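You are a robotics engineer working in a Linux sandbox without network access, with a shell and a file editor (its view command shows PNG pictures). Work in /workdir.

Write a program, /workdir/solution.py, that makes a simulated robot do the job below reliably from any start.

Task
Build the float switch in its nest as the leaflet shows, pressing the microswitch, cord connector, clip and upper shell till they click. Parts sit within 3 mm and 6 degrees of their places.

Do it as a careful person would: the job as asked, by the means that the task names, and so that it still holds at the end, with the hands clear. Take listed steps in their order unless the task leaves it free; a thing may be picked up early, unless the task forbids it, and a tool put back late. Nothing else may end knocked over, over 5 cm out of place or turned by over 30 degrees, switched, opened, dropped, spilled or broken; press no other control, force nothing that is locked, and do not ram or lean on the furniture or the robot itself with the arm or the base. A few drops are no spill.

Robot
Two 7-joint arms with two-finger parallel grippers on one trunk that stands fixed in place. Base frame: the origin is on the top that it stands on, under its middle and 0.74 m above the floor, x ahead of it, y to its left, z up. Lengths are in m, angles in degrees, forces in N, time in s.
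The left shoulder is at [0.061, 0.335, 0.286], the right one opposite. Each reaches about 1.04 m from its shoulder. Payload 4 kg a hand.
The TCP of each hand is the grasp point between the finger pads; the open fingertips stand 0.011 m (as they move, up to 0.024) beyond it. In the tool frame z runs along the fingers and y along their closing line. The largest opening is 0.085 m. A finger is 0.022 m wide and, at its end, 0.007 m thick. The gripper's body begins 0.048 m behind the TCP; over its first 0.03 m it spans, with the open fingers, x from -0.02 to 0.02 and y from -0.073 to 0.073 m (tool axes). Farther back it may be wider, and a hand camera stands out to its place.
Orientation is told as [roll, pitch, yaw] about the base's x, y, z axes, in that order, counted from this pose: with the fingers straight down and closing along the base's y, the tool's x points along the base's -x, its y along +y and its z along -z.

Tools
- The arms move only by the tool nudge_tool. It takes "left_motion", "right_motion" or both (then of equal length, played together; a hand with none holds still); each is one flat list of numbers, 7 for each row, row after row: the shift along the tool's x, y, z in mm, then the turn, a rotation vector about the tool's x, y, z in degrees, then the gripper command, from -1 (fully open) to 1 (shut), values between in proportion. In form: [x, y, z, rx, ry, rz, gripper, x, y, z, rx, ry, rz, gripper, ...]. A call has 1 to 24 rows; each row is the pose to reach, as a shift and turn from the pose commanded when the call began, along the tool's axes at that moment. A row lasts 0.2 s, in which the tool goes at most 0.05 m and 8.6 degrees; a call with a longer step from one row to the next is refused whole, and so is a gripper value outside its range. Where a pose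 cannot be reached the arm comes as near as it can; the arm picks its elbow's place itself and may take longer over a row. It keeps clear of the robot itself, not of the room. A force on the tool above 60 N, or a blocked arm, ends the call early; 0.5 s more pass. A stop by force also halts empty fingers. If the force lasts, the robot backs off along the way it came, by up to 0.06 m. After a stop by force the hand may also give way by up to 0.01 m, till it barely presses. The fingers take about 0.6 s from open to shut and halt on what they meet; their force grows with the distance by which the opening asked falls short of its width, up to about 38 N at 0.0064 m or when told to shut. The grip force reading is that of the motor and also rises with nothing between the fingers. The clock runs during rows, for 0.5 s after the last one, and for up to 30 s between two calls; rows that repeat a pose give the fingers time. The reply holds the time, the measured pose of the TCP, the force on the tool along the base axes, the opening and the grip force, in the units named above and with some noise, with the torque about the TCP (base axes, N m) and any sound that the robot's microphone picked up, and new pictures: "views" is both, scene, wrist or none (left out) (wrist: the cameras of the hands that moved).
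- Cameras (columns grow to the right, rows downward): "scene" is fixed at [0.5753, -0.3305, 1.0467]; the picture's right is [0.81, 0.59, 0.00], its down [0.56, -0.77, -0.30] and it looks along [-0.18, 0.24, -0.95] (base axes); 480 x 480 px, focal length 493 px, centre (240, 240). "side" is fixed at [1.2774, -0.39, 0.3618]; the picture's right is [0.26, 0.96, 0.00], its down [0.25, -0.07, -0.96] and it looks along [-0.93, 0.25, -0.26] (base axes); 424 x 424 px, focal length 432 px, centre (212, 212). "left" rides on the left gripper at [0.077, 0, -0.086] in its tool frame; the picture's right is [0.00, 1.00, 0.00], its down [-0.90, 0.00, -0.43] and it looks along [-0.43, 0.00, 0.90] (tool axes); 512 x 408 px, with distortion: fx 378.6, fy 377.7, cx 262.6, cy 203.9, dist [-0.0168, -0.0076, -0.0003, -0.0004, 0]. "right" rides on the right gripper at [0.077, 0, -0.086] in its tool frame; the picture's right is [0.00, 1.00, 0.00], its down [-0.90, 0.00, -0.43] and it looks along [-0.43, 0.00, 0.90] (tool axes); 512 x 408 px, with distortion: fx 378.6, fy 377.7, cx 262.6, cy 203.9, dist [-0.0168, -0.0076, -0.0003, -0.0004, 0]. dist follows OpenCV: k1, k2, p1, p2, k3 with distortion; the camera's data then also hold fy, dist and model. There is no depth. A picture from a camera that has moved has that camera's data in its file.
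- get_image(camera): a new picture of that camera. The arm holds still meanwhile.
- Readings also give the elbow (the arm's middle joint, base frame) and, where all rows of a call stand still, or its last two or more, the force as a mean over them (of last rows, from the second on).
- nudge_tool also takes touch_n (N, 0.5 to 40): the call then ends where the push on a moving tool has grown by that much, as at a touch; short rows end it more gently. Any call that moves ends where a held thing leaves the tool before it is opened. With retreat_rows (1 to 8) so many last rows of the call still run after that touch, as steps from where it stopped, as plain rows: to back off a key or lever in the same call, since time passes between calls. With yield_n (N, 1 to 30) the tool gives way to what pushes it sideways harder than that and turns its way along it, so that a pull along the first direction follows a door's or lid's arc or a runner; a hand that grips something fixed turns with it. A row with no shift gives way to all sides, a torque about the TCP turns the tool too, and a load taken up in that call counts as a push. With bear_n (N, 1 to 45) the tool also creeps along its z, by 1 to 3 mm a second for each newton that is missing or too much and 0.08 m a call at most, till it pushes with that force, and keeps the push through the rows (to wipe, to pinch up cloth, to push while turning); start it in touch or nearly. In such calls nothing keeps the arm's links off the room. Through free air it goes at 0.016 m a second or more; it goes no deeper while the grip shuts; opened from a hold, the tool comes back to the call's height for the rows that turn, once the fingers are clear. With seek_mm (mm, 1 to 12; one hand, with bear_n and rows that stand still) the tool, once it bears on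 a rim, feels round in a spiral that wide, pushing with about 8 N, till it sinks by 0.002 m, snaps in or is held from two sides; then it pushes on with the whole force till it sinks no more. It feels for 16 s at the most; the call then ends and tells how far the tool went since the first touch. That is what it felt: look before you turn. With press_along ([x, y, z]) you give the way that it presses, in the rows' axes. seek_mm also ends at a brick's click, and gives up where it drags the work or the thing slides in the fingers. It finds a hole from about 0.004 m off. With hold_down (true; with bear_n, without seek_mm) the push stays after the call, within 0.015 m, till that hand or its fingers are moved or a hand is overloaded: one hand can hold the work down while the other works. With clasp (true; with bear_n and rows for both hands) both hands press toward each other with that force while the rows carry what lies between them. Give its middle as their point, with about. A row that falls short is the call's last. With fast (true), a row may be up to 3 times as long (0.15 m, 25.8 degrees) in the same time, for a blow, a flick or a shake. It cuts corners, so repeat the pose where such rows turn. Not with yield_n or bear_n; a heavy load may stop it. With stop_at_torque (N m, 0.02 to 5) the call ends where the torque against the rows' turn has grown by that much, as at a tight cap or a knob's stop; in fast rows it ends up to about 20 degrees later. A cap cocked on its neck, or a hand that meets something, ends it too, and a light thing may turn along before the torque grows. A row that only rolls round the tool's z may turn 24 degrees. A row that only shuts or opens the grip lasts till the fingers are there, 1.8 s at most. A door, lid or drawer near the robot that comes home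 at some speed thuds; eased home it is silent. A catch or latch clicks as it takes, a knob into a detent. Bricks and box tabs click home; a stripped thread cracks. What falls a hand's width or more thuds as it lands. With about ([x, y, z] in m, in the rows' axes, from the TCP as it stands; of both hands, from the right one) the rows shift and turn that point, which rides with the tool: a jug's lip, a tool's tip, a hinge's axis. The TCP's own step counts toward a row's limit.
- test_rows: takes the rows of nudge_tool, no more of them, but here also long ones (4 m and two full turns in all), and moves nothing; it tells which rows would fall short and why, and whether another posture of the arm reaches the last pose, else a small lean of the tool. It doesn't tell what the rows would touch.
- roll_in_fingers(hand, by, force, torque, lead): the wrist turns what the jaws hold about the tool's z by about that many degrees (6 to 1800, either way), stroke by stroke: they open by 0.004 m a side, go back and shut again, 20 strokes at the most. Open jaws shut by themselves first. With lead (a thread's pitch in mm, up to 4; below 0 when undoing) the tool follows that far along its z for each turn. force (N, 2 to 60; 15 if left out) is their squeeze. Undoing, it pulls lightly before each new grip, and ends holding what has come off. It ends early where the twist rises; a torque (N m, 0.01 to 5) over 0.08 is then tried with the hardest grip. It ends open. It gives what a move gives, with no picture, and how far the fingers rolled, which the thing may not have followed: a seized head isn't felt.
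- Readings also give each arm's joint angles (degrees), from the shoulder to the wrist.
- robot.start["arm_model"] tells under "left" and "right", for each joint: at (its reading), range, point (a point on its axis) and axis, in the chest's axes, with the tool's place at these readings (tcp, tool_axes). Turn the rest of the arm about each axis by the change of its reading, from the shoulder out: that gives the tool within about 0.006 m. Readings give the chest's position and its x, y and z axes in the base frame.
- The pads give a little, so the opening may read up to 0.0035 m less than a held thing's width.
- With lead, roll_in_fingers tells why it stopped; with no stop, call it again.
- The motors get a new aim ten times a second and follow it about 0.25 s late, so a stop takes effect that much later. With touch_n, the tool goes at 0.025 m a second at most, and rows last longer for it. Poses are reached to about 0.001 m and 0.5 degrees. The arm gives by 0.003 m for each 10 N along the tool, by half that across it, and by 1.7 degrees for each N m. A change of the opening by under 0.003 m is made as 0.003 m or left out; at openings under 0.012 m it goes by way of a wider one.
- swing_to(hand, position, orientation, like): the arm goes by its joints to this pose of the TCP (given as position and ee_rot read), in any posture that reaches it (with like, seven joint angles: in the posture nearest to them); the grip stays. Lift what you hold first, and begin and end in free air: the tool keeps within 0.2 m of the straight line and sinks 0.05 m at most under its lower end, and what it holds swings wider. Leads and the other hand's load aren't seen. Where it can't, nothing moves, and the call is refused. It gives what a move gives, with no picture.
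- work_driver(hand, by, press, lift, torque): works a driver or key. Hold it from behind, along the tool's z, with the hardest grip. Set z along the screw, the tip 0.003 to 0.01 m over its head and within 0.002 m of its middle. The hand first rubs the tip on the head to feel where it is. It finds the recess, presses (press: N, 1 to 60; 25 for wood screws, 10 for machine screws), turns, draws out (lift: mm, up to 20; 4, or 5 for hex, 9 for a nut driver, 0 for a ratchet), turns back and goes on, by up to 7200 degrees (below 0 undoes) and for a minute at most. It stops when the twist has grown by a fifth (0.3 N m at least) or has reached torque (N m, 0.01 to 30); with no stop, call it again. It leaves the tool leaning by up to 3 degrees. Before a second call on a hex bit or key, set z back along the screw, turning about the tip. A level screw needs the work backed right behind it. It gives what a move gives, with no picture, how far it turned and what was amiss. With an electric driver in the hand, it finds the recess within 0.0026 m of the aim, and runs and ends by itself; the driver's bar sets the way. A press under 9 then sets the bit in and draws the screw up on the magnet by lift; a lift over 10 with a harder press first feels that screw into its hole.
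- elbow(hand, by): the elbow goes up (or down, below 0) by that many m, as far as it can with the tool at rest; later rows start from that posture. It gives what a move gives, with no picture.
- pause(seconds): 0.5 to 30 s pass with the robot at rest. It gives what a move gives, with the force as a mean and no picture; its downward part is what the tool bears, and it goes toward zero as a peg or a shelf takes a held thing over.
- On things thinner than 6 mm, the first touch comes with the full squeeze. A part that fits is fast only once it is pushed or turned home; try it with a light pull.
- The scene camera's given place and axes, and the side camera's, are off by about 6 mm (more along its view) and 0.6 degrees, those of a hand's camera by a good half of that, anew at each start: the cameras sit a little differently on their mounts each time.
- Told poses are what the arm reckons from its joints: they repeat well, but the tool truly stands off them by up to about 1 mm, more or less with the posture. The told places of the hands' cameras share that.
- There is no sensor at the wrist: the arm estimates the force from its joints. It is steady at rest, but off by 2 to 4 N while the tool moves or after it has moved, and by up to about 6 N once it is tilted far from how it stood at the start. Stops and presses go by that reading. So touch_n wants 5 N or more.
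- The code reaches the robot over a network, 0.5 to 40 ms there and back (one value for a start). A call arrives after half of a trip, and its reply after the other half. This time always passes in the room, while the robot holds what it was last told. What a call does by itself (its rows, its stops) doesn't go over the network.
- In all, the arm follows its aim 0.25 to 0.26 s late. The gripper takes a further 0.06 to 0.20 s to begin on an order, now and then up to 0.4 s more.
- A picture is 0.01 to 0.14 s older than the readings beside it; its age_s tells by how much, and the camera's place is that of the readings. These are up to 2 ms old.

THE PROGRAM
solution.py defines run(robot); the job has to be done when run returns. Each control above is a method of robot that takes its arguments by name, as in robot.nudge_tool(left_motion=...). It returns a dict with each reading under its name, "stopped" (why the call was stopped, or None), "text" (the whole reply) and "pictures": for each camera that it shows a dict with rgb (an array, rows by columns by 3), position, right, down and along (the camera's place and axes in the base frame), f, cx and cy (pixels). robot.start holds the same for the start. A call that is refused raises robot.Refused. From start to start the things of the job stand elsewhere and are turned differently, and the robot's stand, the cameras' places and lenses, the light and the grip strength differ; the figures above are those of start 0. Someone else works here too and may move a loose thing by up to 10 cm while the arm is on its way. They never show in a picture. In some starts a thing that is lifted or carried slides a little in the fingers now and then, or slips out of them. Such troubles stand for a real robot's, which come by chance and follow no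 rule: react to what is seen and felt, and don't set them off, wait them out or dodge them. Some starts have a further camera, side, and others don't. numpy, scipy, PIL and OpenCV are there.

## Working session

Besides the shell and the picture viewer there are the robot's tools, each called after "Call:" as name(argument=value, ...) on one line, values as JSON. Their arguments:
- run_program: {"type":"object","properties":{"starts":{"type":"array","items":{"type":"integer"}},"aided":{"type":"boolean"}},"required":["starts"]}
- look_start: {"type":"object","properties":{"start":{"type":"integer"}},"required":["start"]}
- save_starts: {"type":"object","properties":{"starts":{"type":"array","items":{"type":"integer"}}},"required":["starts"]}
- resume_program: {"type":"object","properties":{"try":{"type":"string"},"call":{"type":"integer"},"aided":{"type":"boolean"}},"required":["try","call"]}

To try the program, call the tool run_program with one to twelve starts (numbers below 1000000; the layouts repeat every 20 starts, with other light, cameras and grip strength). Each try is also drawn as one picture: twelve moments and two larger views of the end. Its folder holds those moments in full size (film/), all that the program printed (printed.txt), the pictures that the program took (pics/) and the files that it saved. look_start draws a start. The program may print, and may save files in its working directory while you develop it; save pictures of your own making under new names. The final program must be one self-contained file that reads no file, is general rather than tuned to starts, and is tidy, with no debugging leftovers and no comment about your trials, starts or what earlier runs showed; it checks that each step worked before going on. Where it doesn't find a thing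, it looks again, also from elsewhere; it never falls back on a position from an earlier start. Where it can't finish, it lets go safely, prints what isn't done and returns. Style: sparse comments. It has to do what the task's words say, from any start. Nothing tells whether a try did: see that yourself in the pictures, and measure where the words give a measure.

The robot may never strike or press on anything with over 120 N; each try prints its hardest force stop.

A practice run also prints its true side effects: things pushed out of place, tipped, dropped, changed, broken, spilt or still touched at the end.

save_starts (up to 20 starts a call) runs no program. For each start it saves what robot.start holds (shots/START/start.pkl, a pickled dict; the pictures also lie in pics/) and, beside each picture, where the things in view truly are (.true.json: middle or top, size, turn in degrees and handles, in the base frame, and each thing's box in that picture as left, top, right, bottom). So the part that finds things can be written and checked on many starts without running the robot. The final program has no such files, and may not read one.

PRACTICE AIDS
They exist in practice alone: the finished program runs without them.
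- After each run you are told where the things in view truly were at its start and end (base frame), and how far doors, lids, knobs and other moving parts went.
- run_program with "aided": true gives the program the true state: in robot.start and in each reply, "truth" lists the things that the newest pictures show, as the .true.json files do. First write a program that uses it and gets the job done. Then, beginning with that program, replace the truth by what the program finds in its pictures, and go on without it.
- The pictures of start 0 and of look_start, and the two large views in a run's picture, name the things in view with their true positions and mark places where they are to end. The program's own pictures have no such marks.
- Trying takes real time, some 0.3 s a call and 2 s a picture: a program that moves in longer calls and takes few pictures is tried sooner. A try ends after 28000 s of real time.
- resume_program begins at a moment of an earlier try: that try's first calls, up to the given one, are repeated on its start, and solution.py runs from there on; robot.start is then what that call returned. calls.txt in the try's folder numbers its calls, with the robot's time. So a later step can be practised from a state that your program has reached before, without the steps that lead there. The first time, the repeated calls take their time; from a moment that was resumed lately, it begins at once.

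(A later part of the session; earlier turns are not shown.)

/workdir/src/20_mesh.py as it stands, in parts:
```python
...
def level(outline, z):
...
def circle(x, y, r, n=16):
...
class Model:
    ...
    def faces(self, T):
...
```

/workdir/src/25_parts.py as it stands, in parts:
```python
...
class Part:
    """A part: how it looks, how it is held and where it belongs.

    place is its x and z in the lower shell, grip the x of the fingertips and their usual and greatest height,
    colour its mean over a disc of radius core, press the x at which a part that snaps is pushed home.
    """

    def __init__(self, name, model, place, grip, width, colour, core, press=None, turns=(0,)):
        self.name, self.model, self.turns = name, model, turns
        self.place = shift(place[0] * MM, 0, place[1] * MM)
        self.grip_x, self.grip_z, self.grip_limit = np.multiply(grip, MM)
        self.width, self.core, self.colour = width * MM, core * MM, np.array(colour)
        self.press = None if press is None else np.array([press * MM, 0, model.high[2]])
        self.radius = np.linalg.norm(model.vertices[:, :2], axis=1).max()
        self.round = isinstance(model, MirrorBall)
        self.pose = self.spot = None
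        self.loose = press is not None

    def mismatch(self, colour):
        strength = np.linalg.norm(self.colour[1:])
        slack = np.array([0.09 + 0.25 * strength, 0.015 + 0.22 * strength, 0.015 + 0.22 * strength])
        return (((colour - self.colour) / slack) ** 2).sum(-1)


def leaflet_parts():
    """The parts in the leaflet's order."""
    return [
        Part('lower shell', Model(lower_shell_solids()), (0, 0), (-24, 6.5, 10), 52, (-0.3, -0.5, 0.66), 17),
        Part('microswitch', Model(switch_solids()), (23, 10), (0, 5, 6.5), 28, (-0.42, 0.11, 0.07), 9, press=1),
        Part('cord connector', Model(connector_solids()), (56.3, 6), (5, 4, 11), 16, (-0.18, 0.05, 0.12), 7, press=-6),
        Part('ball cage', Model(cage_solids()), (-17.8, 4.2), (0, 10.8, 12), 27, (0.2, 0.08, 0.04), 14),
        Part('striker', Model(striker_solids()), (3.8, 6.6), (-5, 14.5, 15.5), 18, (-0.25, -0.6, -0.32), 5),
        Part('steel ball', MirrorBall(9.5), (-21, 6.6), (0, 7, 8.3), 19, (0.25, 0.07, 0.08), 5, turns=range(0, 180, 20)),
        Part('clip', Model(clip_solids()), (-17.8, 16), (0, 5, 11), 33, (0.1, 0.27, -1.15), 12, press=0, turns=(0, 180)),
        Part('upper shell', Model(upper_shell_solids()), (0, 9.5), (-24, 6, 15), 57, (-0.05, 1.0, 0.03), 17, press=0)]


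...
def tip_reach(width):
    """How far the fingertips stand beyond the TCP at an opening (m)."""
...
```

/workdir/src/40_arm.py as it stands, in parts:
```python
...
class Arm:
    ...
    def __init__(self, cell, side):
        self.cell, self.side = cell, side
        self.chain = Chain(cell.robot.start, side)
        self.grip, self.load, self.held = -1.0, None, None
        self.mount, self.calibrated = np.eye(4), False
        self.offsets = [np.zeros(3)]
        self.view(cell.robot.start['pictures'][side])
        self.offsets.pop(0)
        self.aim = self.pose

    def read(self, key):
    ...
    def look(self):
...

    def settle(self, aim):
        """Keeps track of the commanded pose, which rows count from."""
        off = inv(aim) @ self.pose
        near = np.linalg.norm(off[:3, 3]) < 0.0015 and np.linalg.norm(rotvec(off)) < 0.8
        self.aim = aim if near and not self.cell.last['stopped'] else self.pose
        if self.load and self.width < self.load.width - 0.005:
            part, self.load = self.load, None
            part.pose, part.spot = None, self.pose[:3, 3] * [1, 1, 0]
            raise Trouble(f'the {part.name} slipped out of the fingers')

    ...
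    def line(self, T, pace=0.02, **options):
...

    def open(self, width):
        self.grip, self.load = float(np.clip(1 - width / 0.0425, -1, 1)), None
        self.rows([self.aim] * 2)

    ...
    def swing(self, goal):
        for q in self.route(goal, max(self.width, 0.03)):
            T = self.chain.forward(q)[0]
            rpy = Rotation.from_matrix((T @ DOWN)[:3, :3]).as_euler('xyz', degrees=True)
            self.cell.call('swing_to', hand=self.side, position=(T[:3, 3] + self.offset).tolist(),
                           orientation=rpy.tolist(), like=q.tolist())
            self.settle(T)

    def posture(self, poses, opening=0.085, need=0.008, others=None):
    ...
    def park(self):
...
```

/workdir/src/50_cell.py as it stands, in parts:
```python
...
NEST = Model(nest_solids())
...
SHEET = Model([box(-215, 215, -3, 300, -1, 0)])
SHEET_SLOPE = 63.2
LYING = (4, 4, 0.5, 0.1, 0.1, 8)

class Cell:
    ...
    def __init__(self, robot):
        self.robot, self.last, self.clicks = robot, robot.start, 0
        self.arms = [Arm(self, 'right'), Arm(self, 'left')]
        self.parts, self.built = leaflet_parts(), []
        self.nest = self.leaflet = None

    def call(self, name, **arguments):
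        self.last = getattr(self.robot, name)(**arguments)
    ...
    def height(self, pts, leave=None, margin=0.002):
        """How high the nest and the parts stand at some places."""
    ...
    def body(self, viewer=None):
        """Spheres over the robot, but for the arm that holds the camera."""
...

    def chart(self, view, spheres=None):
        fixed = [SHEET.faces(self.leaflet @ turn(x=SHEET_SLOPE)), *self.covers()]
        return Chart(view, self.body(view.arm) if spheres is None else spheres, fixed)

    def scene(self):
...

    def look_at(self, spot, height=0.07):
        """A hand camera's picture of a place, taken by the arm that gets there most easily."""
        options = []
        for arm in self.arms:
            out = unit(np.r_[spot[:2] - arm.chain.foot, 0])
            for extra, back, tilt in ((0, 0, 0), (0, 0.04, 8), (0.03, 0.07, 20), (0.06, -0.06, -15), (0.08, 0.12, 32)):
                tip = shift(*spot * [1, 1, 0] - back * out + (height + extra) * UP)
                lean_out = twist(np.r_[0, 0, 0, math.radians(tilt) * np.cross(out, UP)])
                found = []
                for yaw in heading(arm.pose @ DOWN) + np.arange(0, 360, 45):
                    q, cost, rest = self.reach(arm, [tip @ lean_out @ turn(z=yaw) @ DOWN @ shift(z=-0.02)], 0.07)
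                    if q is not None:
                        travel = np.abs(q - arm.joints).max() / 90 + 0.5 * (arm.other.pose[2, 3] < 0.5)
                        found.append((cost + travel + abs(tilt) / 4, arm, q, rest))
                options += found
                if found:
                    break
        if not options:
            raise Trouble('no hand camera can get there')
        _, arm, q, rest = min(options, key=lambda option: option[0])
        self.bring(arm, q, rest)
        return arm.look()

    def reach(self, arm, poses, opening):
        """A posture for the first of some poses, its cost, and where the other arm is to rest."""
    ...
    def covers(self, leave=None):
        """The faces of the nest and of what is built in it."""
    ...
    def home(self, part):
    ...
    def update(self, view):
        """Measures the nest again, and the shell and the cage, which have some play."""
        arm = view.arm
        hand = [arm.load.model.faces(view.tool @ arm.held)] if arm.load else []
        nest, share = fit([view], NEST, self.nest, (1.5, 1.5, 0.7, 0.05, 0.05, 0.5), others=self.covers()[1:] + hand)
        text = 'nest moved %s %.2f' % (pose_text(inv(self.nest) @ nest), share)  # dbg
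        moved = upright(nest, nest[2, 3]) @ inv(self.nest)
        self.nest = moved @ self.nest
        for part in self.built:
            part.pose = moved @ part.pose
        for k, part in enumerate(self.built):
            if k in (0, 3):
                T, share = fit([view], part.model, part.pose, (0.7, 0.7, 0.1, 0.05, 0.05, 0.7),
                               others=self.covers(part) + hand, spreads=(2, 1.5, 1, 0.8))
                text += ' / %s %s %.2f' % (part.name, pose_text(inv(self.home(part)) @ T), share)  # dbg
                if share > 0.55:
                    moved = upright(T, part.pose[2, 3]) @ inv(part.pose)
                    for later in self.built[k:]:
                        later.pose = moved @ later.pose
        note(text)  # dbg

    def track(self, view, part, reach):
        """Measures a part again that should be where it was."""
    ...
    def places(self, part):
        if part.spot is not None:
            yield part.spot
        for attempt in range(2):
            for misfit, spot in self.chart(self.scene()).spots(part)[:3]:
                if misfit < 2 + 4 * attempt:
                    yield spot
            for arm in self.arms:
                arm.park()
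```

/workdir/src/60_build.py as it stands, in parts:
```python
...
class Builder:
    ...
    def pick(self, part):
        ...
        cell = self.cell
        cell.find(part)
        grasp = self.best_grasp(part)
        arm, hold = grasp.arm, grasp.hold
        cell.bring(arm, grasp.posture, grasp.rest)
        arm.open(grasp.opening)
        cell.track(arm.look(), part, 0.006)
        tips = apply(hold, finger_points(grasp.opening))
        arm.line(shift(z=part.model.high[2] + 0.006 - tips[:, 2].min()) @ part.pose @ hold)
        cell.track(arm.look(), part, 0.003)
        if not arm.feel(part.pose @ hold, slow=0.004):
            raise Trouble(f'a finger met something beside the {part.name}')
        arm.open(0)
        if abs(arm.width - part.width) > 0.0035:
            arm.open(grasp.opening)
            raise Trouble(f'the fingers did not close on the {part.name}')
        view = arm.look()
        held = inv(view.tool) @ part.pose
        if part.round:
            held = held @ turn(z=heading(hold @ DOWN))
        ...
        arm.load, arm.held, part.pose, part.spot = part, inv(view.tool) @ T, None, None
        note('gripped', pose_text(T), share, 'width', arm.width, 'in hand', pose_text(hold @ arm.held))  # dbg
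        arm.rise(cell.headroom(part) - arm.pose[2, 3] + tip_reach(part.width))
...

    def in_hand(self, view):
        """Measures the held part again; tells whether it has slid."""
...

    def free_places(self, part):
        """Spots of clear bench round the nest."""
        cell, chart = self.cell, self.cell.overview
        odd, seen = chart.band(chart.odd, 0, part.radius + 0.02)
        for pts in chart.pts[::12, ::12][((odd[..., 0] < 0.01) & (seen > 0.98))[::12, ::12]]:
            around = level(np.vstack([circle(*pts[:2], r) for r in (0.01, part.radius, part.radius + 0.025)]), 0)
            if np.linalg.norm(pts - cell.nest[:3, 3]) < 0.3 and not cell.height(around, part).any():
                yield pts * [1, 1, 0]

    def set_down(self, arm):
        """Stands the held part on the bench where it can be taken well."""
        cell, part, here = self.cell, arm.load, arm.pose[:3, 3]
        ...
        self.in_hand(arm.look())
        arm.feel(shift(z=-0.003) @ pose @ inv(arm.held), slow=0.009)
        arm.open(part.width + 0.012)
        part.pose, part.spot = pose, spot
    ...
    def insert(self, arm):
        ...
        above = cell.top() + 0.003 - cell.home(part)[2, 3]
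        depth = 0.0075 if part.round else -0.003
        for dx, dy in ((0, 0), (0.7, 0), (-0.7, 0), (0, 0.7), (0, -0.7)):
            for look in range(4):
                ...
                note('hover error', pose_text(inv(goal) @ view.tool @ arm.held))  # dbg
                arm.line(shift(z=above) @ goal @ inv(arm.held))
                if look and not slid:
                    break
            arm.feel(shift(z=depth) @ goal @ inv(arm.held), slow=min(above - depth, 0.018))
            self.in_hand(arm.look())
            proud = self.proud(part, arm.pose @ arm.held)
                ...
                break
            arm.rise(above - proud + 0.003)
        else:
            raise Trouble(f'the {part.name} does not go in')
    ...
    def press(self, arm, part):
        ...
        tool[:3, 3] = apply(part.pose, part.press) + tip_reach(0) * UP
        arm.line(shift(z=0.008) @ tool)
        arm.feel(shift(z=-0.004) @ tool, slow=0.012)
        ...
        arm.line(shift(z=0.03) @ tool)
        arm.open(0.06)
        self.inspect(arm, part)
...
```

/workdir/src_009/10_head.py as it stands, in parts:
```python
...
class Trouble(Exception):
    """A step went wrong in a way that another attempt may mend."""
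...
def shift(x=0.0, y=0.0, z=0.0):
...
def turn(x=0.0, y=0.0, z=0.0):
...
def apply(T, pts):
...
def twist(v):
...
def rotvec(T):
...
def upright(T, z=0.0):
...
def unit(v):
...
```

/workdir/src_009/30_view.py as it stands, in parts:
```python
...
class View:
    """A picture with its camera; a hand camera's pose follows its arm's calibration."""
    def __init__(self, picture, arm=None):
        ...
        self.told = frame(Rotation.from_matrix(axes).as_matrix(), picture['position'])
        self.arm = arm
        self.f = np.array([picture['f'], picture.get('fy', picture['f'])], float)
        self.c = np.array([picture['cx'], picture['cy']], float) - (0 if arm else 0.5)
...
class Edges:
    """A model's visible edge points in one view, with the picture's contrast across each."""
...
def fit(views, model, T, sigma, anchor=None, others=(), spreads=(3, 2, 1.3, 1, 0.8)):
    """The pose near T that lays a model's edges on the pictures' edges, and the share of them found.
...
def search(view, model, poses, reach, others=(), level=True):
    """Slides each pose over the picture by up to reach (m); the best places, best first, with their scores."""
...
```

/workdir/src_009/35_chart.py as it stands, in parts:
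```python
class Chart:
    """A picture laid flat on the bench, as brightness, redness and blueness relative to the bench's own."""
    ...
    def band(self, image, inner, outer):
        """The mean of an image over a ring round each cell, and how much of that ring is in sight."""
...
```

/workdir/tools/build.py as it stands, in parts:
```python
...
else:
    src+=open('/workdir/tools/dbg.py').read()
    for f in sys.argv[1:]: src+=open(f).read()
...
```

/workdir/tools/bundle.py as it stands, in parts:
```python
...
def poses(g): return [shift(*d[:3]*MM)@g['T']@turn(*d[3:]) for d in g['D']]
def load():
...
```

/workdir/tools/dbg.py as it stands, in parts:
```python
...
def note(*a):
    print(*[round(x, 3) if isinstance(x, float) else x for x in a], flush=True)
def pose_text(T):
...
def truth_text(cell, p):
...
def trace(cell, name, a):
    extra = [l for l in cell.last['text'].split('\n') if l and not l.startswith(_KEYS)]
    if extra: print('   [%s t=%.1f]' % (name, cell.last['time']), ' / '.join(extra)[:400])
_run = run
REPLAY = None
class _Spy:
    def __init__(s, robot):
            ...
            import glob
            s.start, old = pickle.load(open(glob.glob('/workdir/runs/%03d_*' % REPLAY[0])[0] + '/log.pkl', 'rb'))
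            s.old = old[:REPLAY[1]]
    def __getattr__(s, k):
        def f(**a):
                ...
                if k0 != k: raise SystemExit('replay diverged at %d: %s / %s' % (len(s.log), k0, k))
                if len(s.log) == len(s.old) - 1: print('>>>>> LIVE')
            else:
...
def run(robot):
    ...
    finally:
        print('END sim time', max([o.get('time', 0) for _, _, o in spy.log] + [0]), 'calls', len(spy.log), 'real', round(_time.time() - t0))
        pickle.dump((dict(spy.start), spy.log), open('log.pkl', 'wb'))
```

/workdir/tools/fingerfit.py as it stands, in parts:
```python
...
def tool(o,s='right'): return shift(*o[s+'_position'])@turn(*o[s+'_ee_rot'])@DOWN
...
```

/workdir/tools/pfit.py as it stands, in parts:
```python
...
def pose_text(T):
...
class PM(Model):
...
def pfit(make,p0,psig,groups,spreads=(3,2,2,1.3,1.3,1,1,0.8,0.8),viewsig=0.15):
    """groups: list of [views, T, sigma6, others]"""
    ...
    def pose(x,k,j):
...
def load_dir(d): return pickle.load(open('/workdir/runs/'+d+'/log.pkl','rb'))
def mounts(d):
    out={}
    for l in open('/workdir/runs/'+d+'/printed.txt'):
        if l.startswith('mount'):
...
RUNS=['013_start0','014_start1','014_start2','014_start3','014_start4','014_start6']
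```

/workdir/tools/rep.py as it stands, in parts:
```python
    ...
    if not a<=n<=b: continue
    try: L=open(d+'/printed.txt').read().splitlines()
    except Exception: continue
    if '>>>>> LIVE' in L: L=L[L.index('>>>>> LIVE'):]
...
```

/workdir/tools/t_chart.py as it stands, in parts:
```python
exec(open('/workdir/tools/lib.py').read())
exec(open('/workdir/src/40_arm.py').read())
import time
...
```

View /workdir/view/a.png

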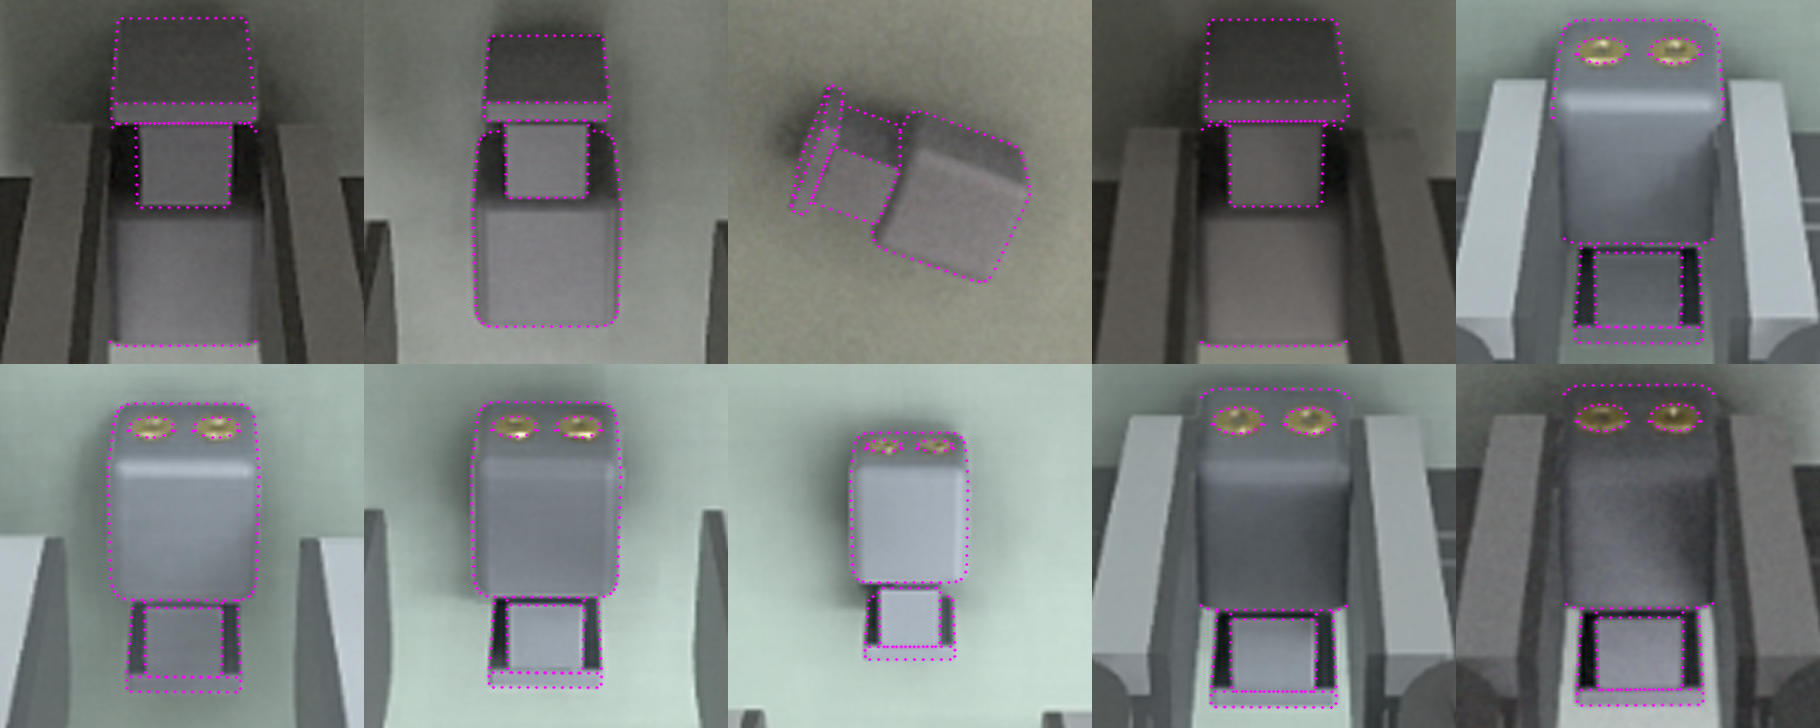

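```bash
cd /workdir; sed -i "s|        cv2.rectangle(im.*|        cv2.circle(im,tuple(v.project(np.array([t['centre']]))[0].astype(int).tolist()),9,(255,0,255),1)|" /tmp/s2.py; python3 /tmp/s2.py
```

```text
(no output)
```

View /workdir/view/a.png

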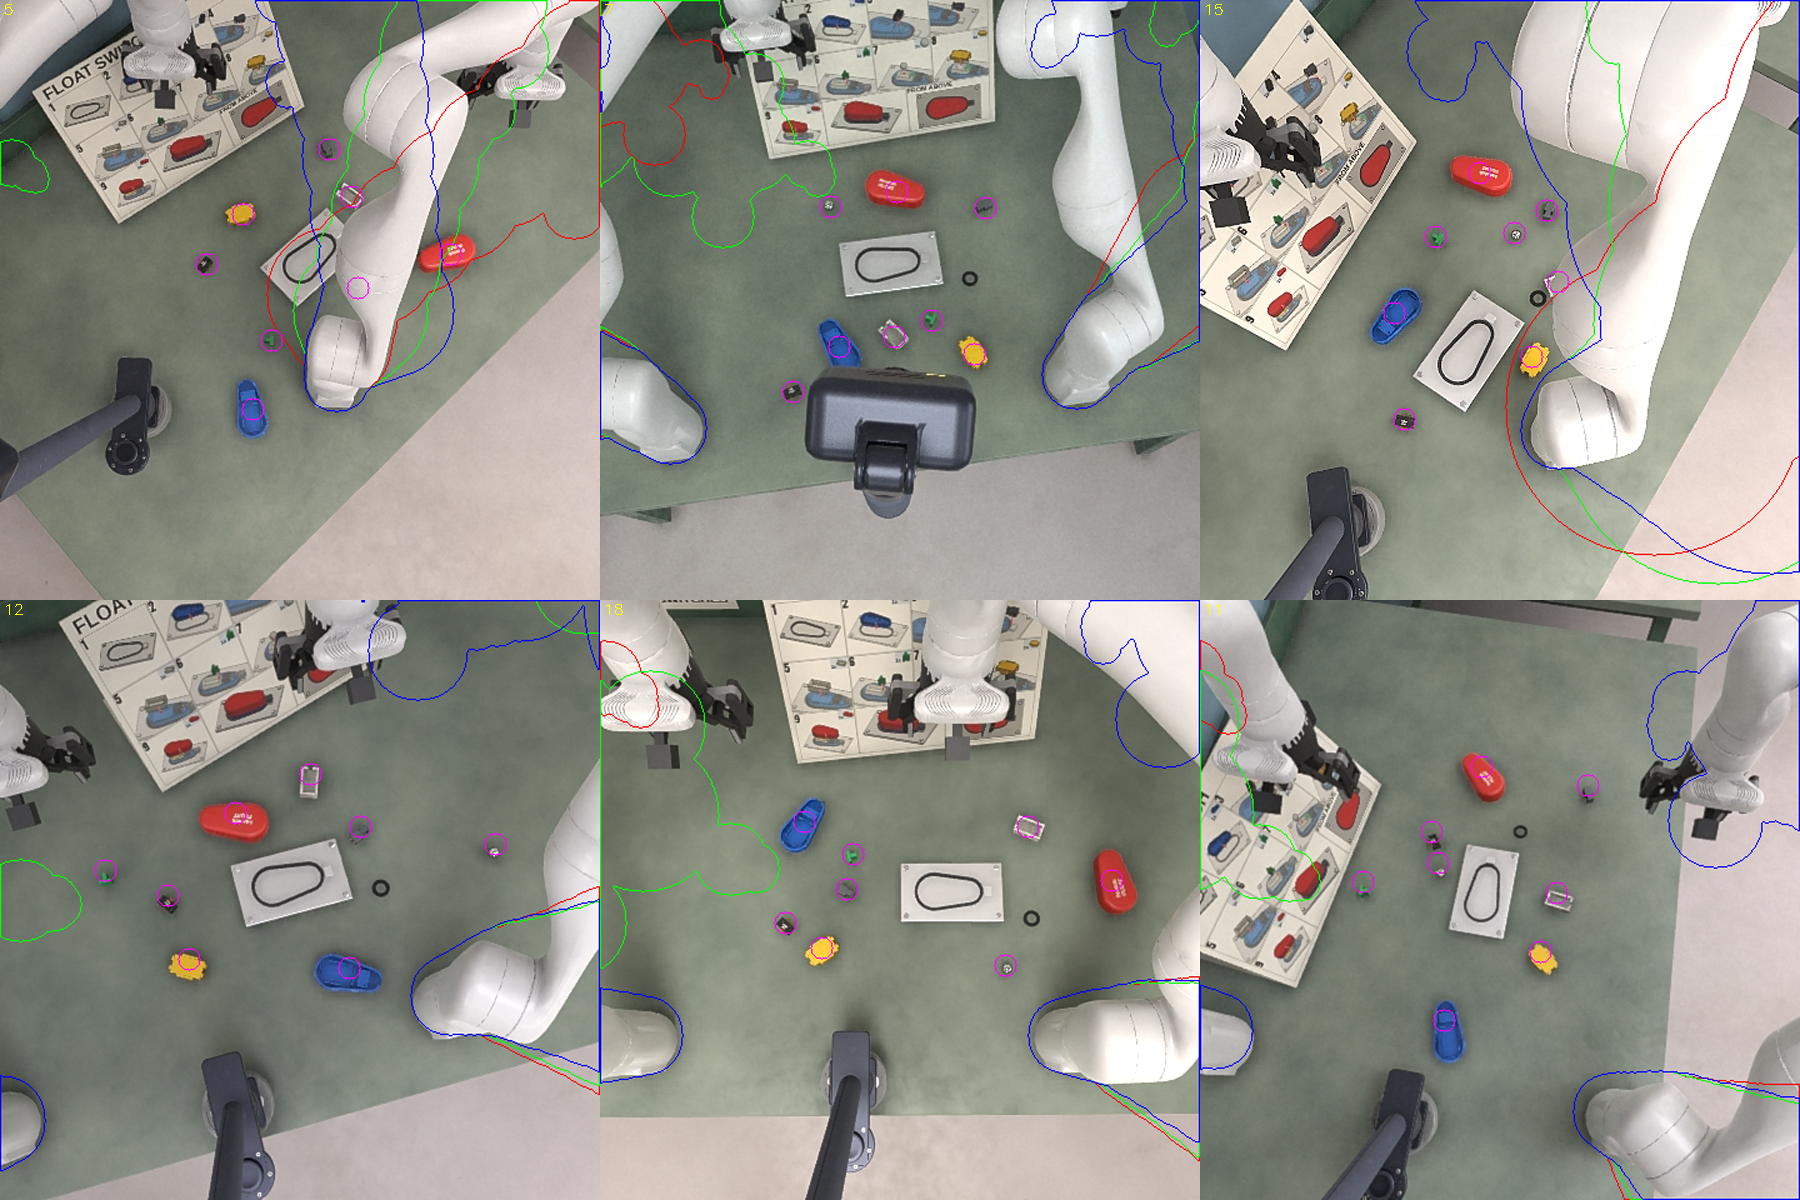

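```bash
cd /workdir; cat > /tmp/t1.py <<'E'
exec(open('/workdir/tools/pfit.py').read())
# commanded pose tracked exactly from the calls
rows=[]
for d in RUNS:
    start,log=load_dir(d); cmd={}
    def meas(o,s): return shift(*o[s+'_position'])@turn(*o[s+'_ee_rot'])@DOWN
    for s in ('left','right'): cmd[s]=meas(start,s)
    prev=None
    for i,(k,a,o) in enumerate(log):
        if k=='swing_to':
            s=a['hand']; cmd[s]=shift(*a['position'])@turn(*a['orientation'])@DOWN
            e=(meas(o,s)-cmd[s])[:3,3]*1000; rows.append(('swing',*e))
        if k=='nudge_tool':
            s='left' if 'left_motion' in a else 'right'; r=np.array(a[s+'_motion']).reshape(-1,7)[-1]
            new=cmd[s]@twist(np.r_[r[:3]*MM,np.radians(r[3:6])]); m=meas(o,s)
            if 'bear_n' in a or cmd[s] is None: cmd[s]=m; bad=True; continue
            mv=(new-cmd[s])[:3,3]*1000
            if o['stopped']:
                new[2,3]=m[2,3]; tag='stop'
            else: tag='feel' if 'touch_n' in a else 'down' if mv[2]<-5 else 'up' if mv[2]>5 else 'small'
            e=(m-new)[:3,3]*1000
            out=unit(m[:2,3]-[0.061,0.335 if s=='left' else -0.335]); 
            cmd[s]=new
            if np.abs(e[:2]).max()<2.5: rows.append((tag,e[:2]@out,np.cross(np.r_[out,0],e)[2],e[2]))
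            if d==RUNS[3] and 18<i<60: print(i,tag,mv.round(1),np.round(rows[-1][1:],2))
for t in ('swing','down','up','small','feel','stop'):
    A=np.array([r[1:] for r in rows if r[0]==t]); print(t,len(A),np.median(A,0),1.48*np.median(np.abs(A-np.median(A,0)),0),np.percentile(np.abs(A),90,axis=0))
E
python3 /tmp/t1.py
```

```text
20 down [  0.2  -0.1 -48.8] [-0.38 -0.36 -0.36]
22 feel [ -0.2  -0.1 -13. ] [-0.    0.14 -0.68]
23 small [0. 0. 0.] [ 0.11 -0.42  0.42]
25 up [ 0.   0.  52.2] [ 0.41 -0.14  0.26]
29 down [ -0.2   0.3 -44.8] [-0.22 -0.01  0.19]
31 small [-0.2 -0.1 -0.2] [0.05 0.21 0.16]
32 feel [ -0.   -0.  -11.9] [0.32 0.06 3.65]
34 small [0. 0. 0.] [ 0.25 -0.01  3.55]
35 up [ 0. -0. 35.] [ 0.13  0.07 -0.15]
37 up [0.  0.  6.3] [ 0.06  0.13 -0.19]
41 small [0. 0. 0.] [-0.04  0.19  0.05]
43 down [ -0.1  -0.1 -50.6] [-0.38  0.16  0.04]
45 feel [ 0.   0.1 -9.7] [ 0.12  0.15 -0.08]
46 small [0. 0. 0.] [ 0.12  0.15 -0.08]
48 up [ 0.   0.  50.8] [-0.18 -0.38  0.69]
52 down [  0.1  -0.1 -32.5] [ 0.52 -0.03 -0.46]
54 small [-0.1  0.   0.1] [ 0.56 -0.   -0.23]
55 stop [  0.  -0. -13.] [ 0.33 -0.19  0.  ]
57 small [0. 0. 0.] [ 0.33 -0.19 -0.2 ]
58 up [-0.   0.1 35. ] [0.47 0.01 0.4 ]
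swing 196 [-0.061  0.008 -0.059] [0.319 0.318 0.313] [0.473 0.517 0.555]
down 124 [-0.104  0.01  -0.087] [0.324 0.248 0.309] [0.489 0.426 0.501]
up 170 [-0.062 -0.02   0.049] [0.381 0.275 0.311] [ 1.971  0.465 13.931]
small 332 [ 0.036 -0.03   0.009] [0.346 0.28  0.313] [0.552 0.449 0.67 ]
feel 80 [0.012 0.049 0.07 ] [0.247 0.275 0.356] [0.65  0.476 3.554]
stop 74 [ 0.367 -0.019  0.   ] [0.324 0.299 0.   ] [0.821 0.474 0.   ]
```

```bash
cd /workdir; cp -r src src_014; python3 - <<'E'
def sub(f,a,b,n=1):
    s=open(f).read(); assert s.count(a)>=1,(f,a); open(f,'w').write(s.replace(a,b) if n==0 else s.replace(a,b,n))
A='src/40_arm.py'; C='src/50_cell.py'; B='src/60_build.py'; P='src/25_parts.py'
s=open(A).read()
i=s.index('    def settle(self, aim):'); j=s.index('    def open(self, width):')
s=s[:i]+'''    def check(self):
        stopped = self.cell.last['stopped']
        if self.load and self.width < self.load.width - 0.005:
            part, self.load = self.load, None
            part.pose, part.spot = None, self.pose[:3, 3] * [1, 1, 0]
            raise Trouble(f'the {part.name} slipped out of the fingers')
        if stopped and 'as was asked' not in stopped:
            self.aim = self.pose
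            raise Trouble(stopped)

    def arrive(self):
        """In free air the commanded pose, which rows count from, is near the measured one."""
        off = inv(self.aim) @ self.pose
        if np.linalg.norm(off[:3, 3]) > 0.0018 or np.linalg.norm(rotvec(off)) > 0.9:
            note('NOTE resync', pose_text(off))  # dbg
            self.aim = self.pose

    def rows(self, poses, **options):
        """Plays poses of the tool; tells whether it ran to the end rather than stopping at a touch."""
        steps = [inv(self.aim) @ T for T in poses]
        flat = [float(v) for D in steps for v in (*D[:3, 3] / MM, *rotvec(D), self.grip)]
        stopped = self.cell.call('nudge_tool', **{f'{self.side}_motion': flat}, **options)['stopped']
        passed = [self.aim] + self.through(poses, 0.0001) if stopped else poses[-1:]
        here = self.pose[:3, 3]
        self.aim = min(passed, key=lambda T: np.linalg.norm(T[:3, 3] - here))
        self.check()
        return not stopped

    def through(self, poses, pace):
        """Poses at most a pace apart that lead from the commanded one through some others."""
        steps = []
        for a, b in zip([self.aim, *poses], poses):
            D = inv(a) @ b
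            v = np.r_[D[:3, 3], np.radians(rotvec(D))]
            n = max(1, math.ceil(np.linalg.norm(v[:3]) / pace), math.ceil(np.linalg.norm(v[3:]) / 0.1))
            steps += [a @ twist(v * i / n) for i in range(1, n + 1)]
        return steps

    def play(self, poses, pace, **options):
        steps = self.through(poses, pace) + [poses[-1]]
        return all(self.rows(steps[i:i + 24], **options) for i in range(0, len(steps), 24))

    def rise(self, by, pace=0.02):
        self.play([shift(z=by) @ self.aim], pace)
        self.arrive()

    def approach(self, T):
        """Goes to a pose through what should be free air."""
        if not self.play([T], 0.005, touch_n=9):
            raise Trouble(f'the {self.side} hand met something on its way')
        self.arrive()

    def feel(self, *poses):
        """Goes slowly through some poses and stops at a touch; tells whether it got to the end."""
        return self.play(poses, 0.001, touch_n=7)

'''+s[j:]
s=s.replace('''            self.settle(T)
''','''            self.aim = T
            self.arrive()
            self.check()
''')
s=s.replace("self.grip, self.load, self.held = -1.0, None, None","self.grip, self.load, self.held, self.skew = -1.0, None, None, None")
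open(A,'w').write(s)

s=open(C).read()
i=s.index('    def chart(self, view, spheres=None):'); j=s.index('    def look_at(self')
s=s[:i]+'''    def chart(self, view):
        fixed = [] if self.leaflet is None else [SHEET.faces(self.leaflet @ turn(x=SHEET_SLOPE)), *self.covers()]
        return Chart(view, self.body(view.arm) if view.body is None else view.body, fixed)

    def overviews(self):
        """Pictures of the bench: the scene camera's, then a hand camera's from high over one place after another."""
        for arm in self.arms:
            arm.park()
        view = View(self.robot.get_image(camera='scene')['pictures']['scene'])
        view.told, view.body = self.scene_fix @ view.told, self.body()
        yield view
        for x, y in LOOKOUTS:
            try:
                view = self.look_at(apply(AHEAD if self.nest is None else self.nest, (x, y, 0)), 0.3)
            except Trouble:
                continue
            view.body = self.body(view.arm)
            yield view

    def survey(self):
        """Finds the nest, the leaflet and the parts."""
        for arm in self.arms:
            if arm.pose[2, 3] < 0.35:
                arm.rise(0.36 - arm.pose[2, 3], pace=0.03)
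        self.nest = self.leaflet = None
        self.scene_fix, views = np.eye(4), []
        for view in self.overviews():
            views.append(view)
            chart = self.chart(view)
            if self.nest is None:
                nest, score = chart.nest()
                note('nest', pose_text(nest), score)  # dbg
                if score < 0.62:
                    continue
                self.nest, by_scene = nest, view.arm is None
            leaflet, score = chart.leaflet(self.nest)
            note('leaflet', pose_text(leaflet), score)  # dbg
            if score > 0.5:
                self.leaflet = leaflet
                break
        else:
            raise Trouble('the nest and the leaflet are not to be seen')
        close = self.look_at(nest[:3, 3], 0.1)
        options = search(close, NEST, [nest @ turn(z=a) for a in np.r_[-6:7:2, 174:187:2]], 0.03)
        self.nest, share = fit([close], NEST, options[0][1], (4, 4, 1, 0.1, 0.1, 2))
        note('nest', pose_text(self.nest), share)  # dbg
        if share < 0.45:
            raise Trouble('the nest is not where it seemed to be')
        if by_scene:
            self.scene_fix = shift(*(self.nest - nest)[:2, 3])
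            views[0].told = self.scene_fix @ views[0].told
        if view.arm is None:
            self.leaflet = self.scene_fix @ self.leaflet
        self.charts = [self.chart(view) for view in views]
        for part in self.parts:
            spots = sorted((spot for chart in self.charts for spot in chart.spots(part)), key=lambda spot: spot[0])
            part.spot = next((spot for misfit, spot in spots if misfit < 2), None)
            note('spot', part.name, part.spot, [round(m, 1) for m, _ in spots[:3]])  # dbg

'''+s[j:]
s=s.replace('''                    q, cost, rest = self.reach(arm, [tip @ lean_out @ turn(z=yaw) @ DOWN @ shift(z=-0.02)], 0.07)
''','''                    T = tip @ lean_out @ turn(z=yaw) @ DOWN @ shift(0.4 * (height - 0.07), 0, -0.02)
                    q, cost, rest = self.reach(arm, [T], 0.07)
''')
s=s.replace("LYING = (4,","AHEAD = shift(0.35, -0.15)\nLOOKOUTS = ((0, 0), (0.22, 0.08), (-0.22, 0.08), (0.2, -0.2), (-0.2, -0.2), (0, 0.1), (0, -0.15))\nLYING = (4,")
s=s.replace("self.nest = self.leaflet = None\n\n    def call","self.nest = self.leaflet = self.scene_fix = self.charts = None\n\n    def call")
i=s.index('        for attempt in range(2):\n            for misfit, spot in self.chart(self.scene())')
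s=s[:i]+'''        for limit in (2.5, 6):
            for view in self.overviews():
                yield from [spot for misfit, spot in self.chart(view).spots(part)[:3] if misfit < limit]

'''
s=s.replace('''        moved = upright(nest, nest[2, 3]) @ inv(self.nest)
''','''        moved = upright(nest, nest[2, 3]) @ inv(self.nest) if share > 0.4 else np.eye(4)
''').replace("if share > 0.55:","if share > 0.42:")
open(C,'w').write(s)
sub('src/30_view.py',"        self.arm = arm\n","        self.arm, self.body = arm, None\n")

s=open(B).read()
s=s.replace('''        arm.line(shift(z=part.model.high[2] + 0.006 - tips[:, 2].min()) @ part.pose @ hold)
        cell.track(arm.look(), part, 0.003)
        if not arm.feel(part.pose @ hold, slow=0.004):
''','''        arm.approach(shift(z=part.model.high[2] + 0.006 - tips[:, 2].min()) @ part.pose @ hold)
        cell.track(arm.look(), part, 0.003)
        if not arm.play([part.pose @ hold], 0.002, touch_n=7):
''')
s=s.replace('''        note('gripped',''','''        arm.skew = self.freely(view, [arm.held])[0] @ inv(arm.held)
        note('gripped',''')
i=s.index('    def in_hand(self, view):'); j=s.index('    def free_places')
s=s[:i]+'''    def freely(self, view, guesses):
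        """The held part's pose in the tool as a picture alone has it, and the share of its edges found."""
        part = view.arm.load
        pads = view.tool @ shift(z=tip_reach(part.width) - 0.004)
        sigma = (2, 0.3, 2, 0.3, 0.1 if part.round else 5, 0.7)
        T, share = max((fit([view], part.model, view.tool @ T, sigma, pads) for T in guesses), key=lambda found: found[1])
        return inv(view.tool) @ T, share

    def in_hand(self, view):
        """Measures the held part again, with the skew of the first such measurement taken out; tells whether it has slid."""
        arm, part = view.arm, view.arm.load
        was, pads = arm.skew @ arm.held, shift(z=tip_reach(part.width) - 0.004)
        _, kept = fit([view], part.model, view.tool @ was, (0.1,) * 6, spreads=(1, 1))
        swung = [view.tool @ pads @ turn(y=a) @ inv(pads) @ was for a in ([0] if part.round else range(-32, 33, 4))]
        now, share = self.freely(view, [was, inv(view.tool) @ search(view, part.model, swung, 0.008, level=False)[0][1]])
        moved = np.percentile(np.abs(Edges(view, part.model, view.tool @ was, 0).moved(view.tool @ now)), 90)
        note('in hand', pose_text(inv(was) @ now), 'kept', kept, 'free', share, 'px', moved, arm.width)  # dbg
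        slid = share > kept + 0.08 and moved > 0.8
        if slid:
            note('SLID', pose_text(inv(was) @ now), 'kept', kept, 'free', share, 'px', moved, truth_text(self.cell, part))  # dbg
            arm.held = inv(arm.skew) @ now
        return slid

'''+s[j:]
i=s.index('    def free_places'); j=s.index('    def set_down')
s=s[:i]+'''    def free_places(self, part):
        """Spots of clear bench round the nest."""
        cell = self.cell
        for chart in cell.charts:
            odd, seen = chart.band(chart.odd, 0, part.radius + 0.02)
            for spot in chart.pts[::12, ::12][((odd[..., 0] < 0.01) & (seen > 0.98))[::12, ::12]]:
                around = level(np.vstack([circle(*spot[:2], r) for r in (0.01, part.radius, part.radius + 0.025)]), 0)
                if np.linalg.norm(spot - cell.nest[:3, 3]) < 0.3 and not cell.height(around, part).any():
                    yield spot * [1, 1, 0]

'''+s[j:]
s=s.replace('''        arm.feel(shift(z=-0.003) @ pose @ inv(arm.held), slow=0.009)
''','''        arm.approach(shift(z=0.012) @ pose @ inv(arm.held))
        self.in_hand(arm.look())
        arm.feel(*(shift(z=z) @ pose @ inv(arm.held) for z in (0.006, -0.002)))
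''')
s=s.replace('''        depth = 0.0075 if part.round else -0.003
        for dx, dy in ((0, 0), (0.7, 0), (-0.7, 0), (0, 0.7), (0, -0.7)):''','''        depth = 0.0075 if part.round else -0.002 if part.press is None else -0.0005
        for dx, dy in ((0, 0), (0, 0), (-0.7, 0), (0.7, 0), (0, 0.7), (0, -0.7)):''')
s=s.replace('''                arm.line(shift(z=above) @ goal @ inv(arm.held))
                if look and not slid:
                    break
            arm.feel(shift(z=depth) @ goal @ inv(arm.held), slow=min(above - depth, 0.018))
''','''                arm.approach(goal @ shift(part.entry, 0, above) @ inv(arm.held))
                if look and not slid:
                    break
            way = [(part.entry, 0.005), (0, 0.0025)] * bool(part.entry) + [(0, depth)]
            arm.feel(*(goal @ shift(x, 0, z) @ inv(arm.held) for x, z in way))
''')
s=s.replace("            arm.rise(above - proud + 0.003)\n","            arm.rise(above - proud + 0.005)\n")
i=s.index("        arm.line(shift(z=0.008) @ tool)"); j=s.index("        arm.open(0.06)")
s=s[:i]+'''        # The arm gives outward under load. The slant cancels that and keeps the loose parts from being jerked about.
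        way = -UP - 0.35 * unit(np.r_[tool[:2, 3] - arm.chain.foot, 0]) - 0.1 * cell.nest[:3, 0]
        arm.approach(shift(*-0.007 * way) @ tool)
        idle = arm.read('contact_force')[2]
        arm.feel(shift(*0.004 * way) @ tool)
        note('press touch', pose_text(inv(tool) @ arm.pose), arm.read('contact_force'))  # dbg
        for depth in np.arange(0.01, 0.05, 0.003):
            arm.play([shift(*depth * way) @ tool], 0.003)
            note('push', depth, arm.read('contact_force'), pose_text(inv(tool) @ arm.pose))  # dbg
            if cell.clicks > clicks or arm.read('contact_force')[2] - idle > 49:
                break
        part.loose = cell.clicks == clicks
        arm.play([shift(*-0.004 * way) @ tool], 0.005)
        arm.rise(0.03)
'''+s[j:]
open(B,'w').write(s)

s=open(P).read()
s=s.replace("colour, core, press=None, turns=(0,)):","colour, core, press=None, entry=0, turns=(0,)):")
s=s.replace("        self.width, self.core, self.colour = width * MM, core * MM, np.array(colour)","        self.width, self.core, self.entry, self.colour = width * MM, core * MM, entry * MM, np.array(colour)")
s=s.replace("(56.3, 6), (5, 4, 11), 16, (-0.18, 0.05, 0.12), 7, press=-6)","(56.3, 6), (8.5, 4, 11), 16, (-0.18, 0.05, 0.12), 7, press=-6, entry=-0.8)")
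s=s.replace("(-0.25, -0.6, -0.32), 5)","(-0.25, -0.6, -0.32), 5, entry=-1.3)")
s=s.replace('''press the x at which a part that snaps is pushed home.''','''press the x at which a part that snaps is pushed home,
    entry how far along x from its place it has the most room on the way down.''')
open(P,'w').write(s)

D='tools/dbg.py'
sub(D,'''    print(*[round(x, 3) if isinstance(x, float) else x for x in a], flush=True)''','''    line = ' '.join(str(round(float(x), 3) if isinstance(x, (float, np.floating)) else x) for x in a)
    with open('notes.txt', 'a') as f: f.write(line + '\\n')
    if line.startswith(('TROUBLE', 'ALL DONE', 'END')): print(line[:110], flush=True)''')
sub(D,"if extra: print('   [%s t=%.1f]'","if extra: note('   [%s t=%.1f]'")
sub(D,"glob.glob('/workdir/runs/%03d_*' % REPLAY[0])[0]","glob.glob('/workdir/runs/' + REPLAY[0])[0]")
sub(D,"print('>>>>> LIVE')","note('>>>>> LIVE')")
sub(D,"print('END sim time'","note('END sim time'")
sub('tools/rep.py',"    try: L=open(d+'/printed.txt').read().splitlines()\n","    try: L=open(d+'/notes.txt').read().splitlines()+[l for l in open(d+'/printed.txt').read().splitlines() if not l.startswith(('TROUBLE','ALL','END'))]\n")
sub('tools/pfit.py',"    for l in open('/workdir/runs/'+d+'/printed.txt'):","    for l in open((glob.glob('/workdir/runs/'+d+'/notes.txt')+['/workdir/runs/'+d+'/printed.txt'])[0]):")
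E
grep -n "\.line(\|settle\|overview\b\|\.scene()" src/*.py; python3 tools/build.py; python3 -m pyflakes solution.py 2>/dev/null | head
```

```text
1499 lines
```

Call:
run_program(starts=[5,7,8,9], aided=true)

```text
start 5: the program ran to its end; ended at 493 s after 331 calls; force stops 0; side effects: none; picture: runs/020_start5/film.png
truly, at the start (base frame, m): lower shell middle [0.007, -0.187, 0.009], turned 12.0 degrees; ball cage middle [0.406, -0.355, 0.008], turned 54.0 degrees; striker middle [0.128, -0.214, 0.01], turned 89.0 degrees; steel ball middle [0.228, -0.368, 0.01], turned -153.0 degrees; microswitch middle [0.268, -0.091, 0.005], turned -126.0 degrees; cord connector middle [0.501, -0.311, 0.008], turned 19.0 degrees; cage clip middle [0.365, -0.154, 0.008], turned 108.0 degrees; upper shell middle [0.296, -0.534, 0.014], turned 110.0 degrees; leaflet middle [0.544, -0.04, 0.133], turned -53.0 degrees
truly, at the end (base frame, m): lower shell middle [0.284, -0.284, 0.017], turned -45.0 degrees; ball cage middle [0.272, -0.272, 0.02], turned -44.0 degrees; striker middle [0.288, -0.287, 0.025], turned -45.0 degrees; steel ball middle [0.269, -0.269, 0.024], turned -22.0 degrees; microswitch middle [0.3, -0.3, 0.023], turned -45.0 degrees; cord connector middle [0.326, -0.325, 0.022], turned -45.0 degrees; cage clip middle [0.272, -0.272, 0.032], turned 136.0 degrees; upper shell middle [0.284, -0.284, 0.032], turned -44.0 degrees
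TROUBLE the upper shell slipped out of the fingers 444.9 296
ALL DONE
END sim time 492.6 calls 331 real 358

start 7: the program ran to its end; ended at 380 s after 275 calls; force stops 0; side effects: none; picture: runs/020_start7/film.png
truly, at the start (base frame, m): lower shell middle [0.163, 0.049, 0.009], turned 22.0 degrees; ball cage middle [0.17, -0.044, 0.008], turned 35.0 degrees; striker middle [0.189, -0.11, 0.01], turned 60.0 degrees; steel ball middle [0.422, 0.036, 0.01], turned 54.0 degrees; microswitch middle [0.099, 0.134, 0.005], turned -166.0 degrees; cord connector middle [0.385, -0.237, 0.008], turned -70.0 degrees; cage clip middle [0.121, -0.172, 0.008], turned 24.0 degrees; upper shell middle [0.435, -0.084, 0.014], turned -114.0 degrees; leaflet middle [0.639, -0.073, 0.133], turned -87.0 degrees
truly, at the end (base frame, m): lower shell middle [0.3, -0.052, 0.017], turned -90.0 degrees; ball cage middle [0.3, -0.034, 0.02], turned -90.0 degrees; striker middle [0.3, -0.056, 0.025], turned -91.0 degrees; steel ball middle [0.3, -0.032, 0.024], turned 64.0 degrees; microswitch middle [0.3, -0.074, 0.023], turned -90.0 degrees; cord connector middle [0.3, -0.11, 0.022], turned -90.0 degrees; cage clip middle [0.3, -0.034, 0.032], turned 90.0 degrees; upper shell middle [0.3, -0.052, 0.032], turned -90.0 degrees
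ALL DONE
END sim time 379.5 calls 275 real 292

start 8: the program ran to its end; ended at 349 s after 244 calls; force stops 0; side effects: none; picture: runs/020_start8/film.png
truly, at the start (base frame, m): lower shell middle [0.147, -0.121, 0.009], turned -99.0 degrees; ball cage middle [0.419, 0.028, 0.008], turned 77.0 degrees; striker middle [0.272, -0.134, 0.01], turned 108.0 degrees; steel ball middle [0.472, -0.055, 0.01], turned -112.0 degrees; microswitch middle [0.081, -0.164, 0.005], turned -112.0 degrees; cord connector middle [0.31, 0.033, 0.008], turned 69.0 degrees; cage clip middle [0.508, 0.067, 0.008], turned 62.0 degrees; upper shell middle [0.406, -0.206, 0.014], turned -16.0 degrees; leaflet middle [0.42, 0.278, 0.133], turned 11.0 degrees
truly, at the end (base frame, m): lower shell middle [0.302, -0.05, 0.017], turned 0.0 degrees; ball cage middle [0.284, -0.05, 0.02], turned 0.0 degrees; striker middle [0.306, -0.05, 0.025], turned 0.0 degrees; steel ball middle [0.281, -0.05, 0.024], turned -71.0 degrees; microswitch middle [0.324, -0.05, 0.023], turned 0.0 degrees; cord connector middle [0.36, -0.05, 0.022], turned 0.0 degrees; cage clip middle [0.284, -0.05, 0.032], turned 0.0 degrees; upper shell middle [0.302, -0.05, 0.032], turned 0.0 degrees
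ALL DONE
END sim time 349.1 calls 244 real 259

start 9: the program ran to its end; ended at 385 s after 274 calls; force stops 0; side effects: none; picture: runs/020_start9/film.png
truly, at the start (base frame, m): lower shell middle [0.504, -0.241, 0.009], turned 126.0 degrees; ball cage middle [0.555, 0.078, 0.008], turned -6.0 degrees; striker middle [0.375, -0.085, 0.01], turned -69.0 degrees; steel ball middle [0.677, 0.06, 0.01], turned 129.0 degrees; microswitch middle [0.31, -0.132, 0.005], turned 109.0 degrees; cord connector middle [0.44, 0.091, 0.008], turned -137.0 degrees; cage clip middle [0.348, 0.07, 0.008], turned -179.0 degrees; upper shell middle [0.745, -0.131, 0.014], turned -144.0 degrees; leaflet middle [0.419, 0.281, 0.133], turned -3.0 degrees
truly, at the end (base frame, m): lower shell middle [0.502, -0.05, 0.017], turned 0.0 degrees; ball cage middle [0.484, -0.05, 0.02], turned 0.0 degrees; striker middle [0.506, -0.05, 0.025], turned 0.0 degrees; steel ball middle [0.481, -0.05, 0.024], turned 89.0 degrees; microswitch middle [0.524, -0.05, 0.023], turned 0.0 degrees; cord connector middle [0.56, -0.05, 0.022], turned -1.0 degrees; cage clip middle [0.484, -0.05, 0.032], turned 180.0 degrees; upper shell middle [0.502, -0.05, 0.032], turned 0.0 degrees
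TROUBLE the upper shell slipped out of the fingers 307.8 222
ALL DONE
END sim time 384.6 calls 274 real 288
```

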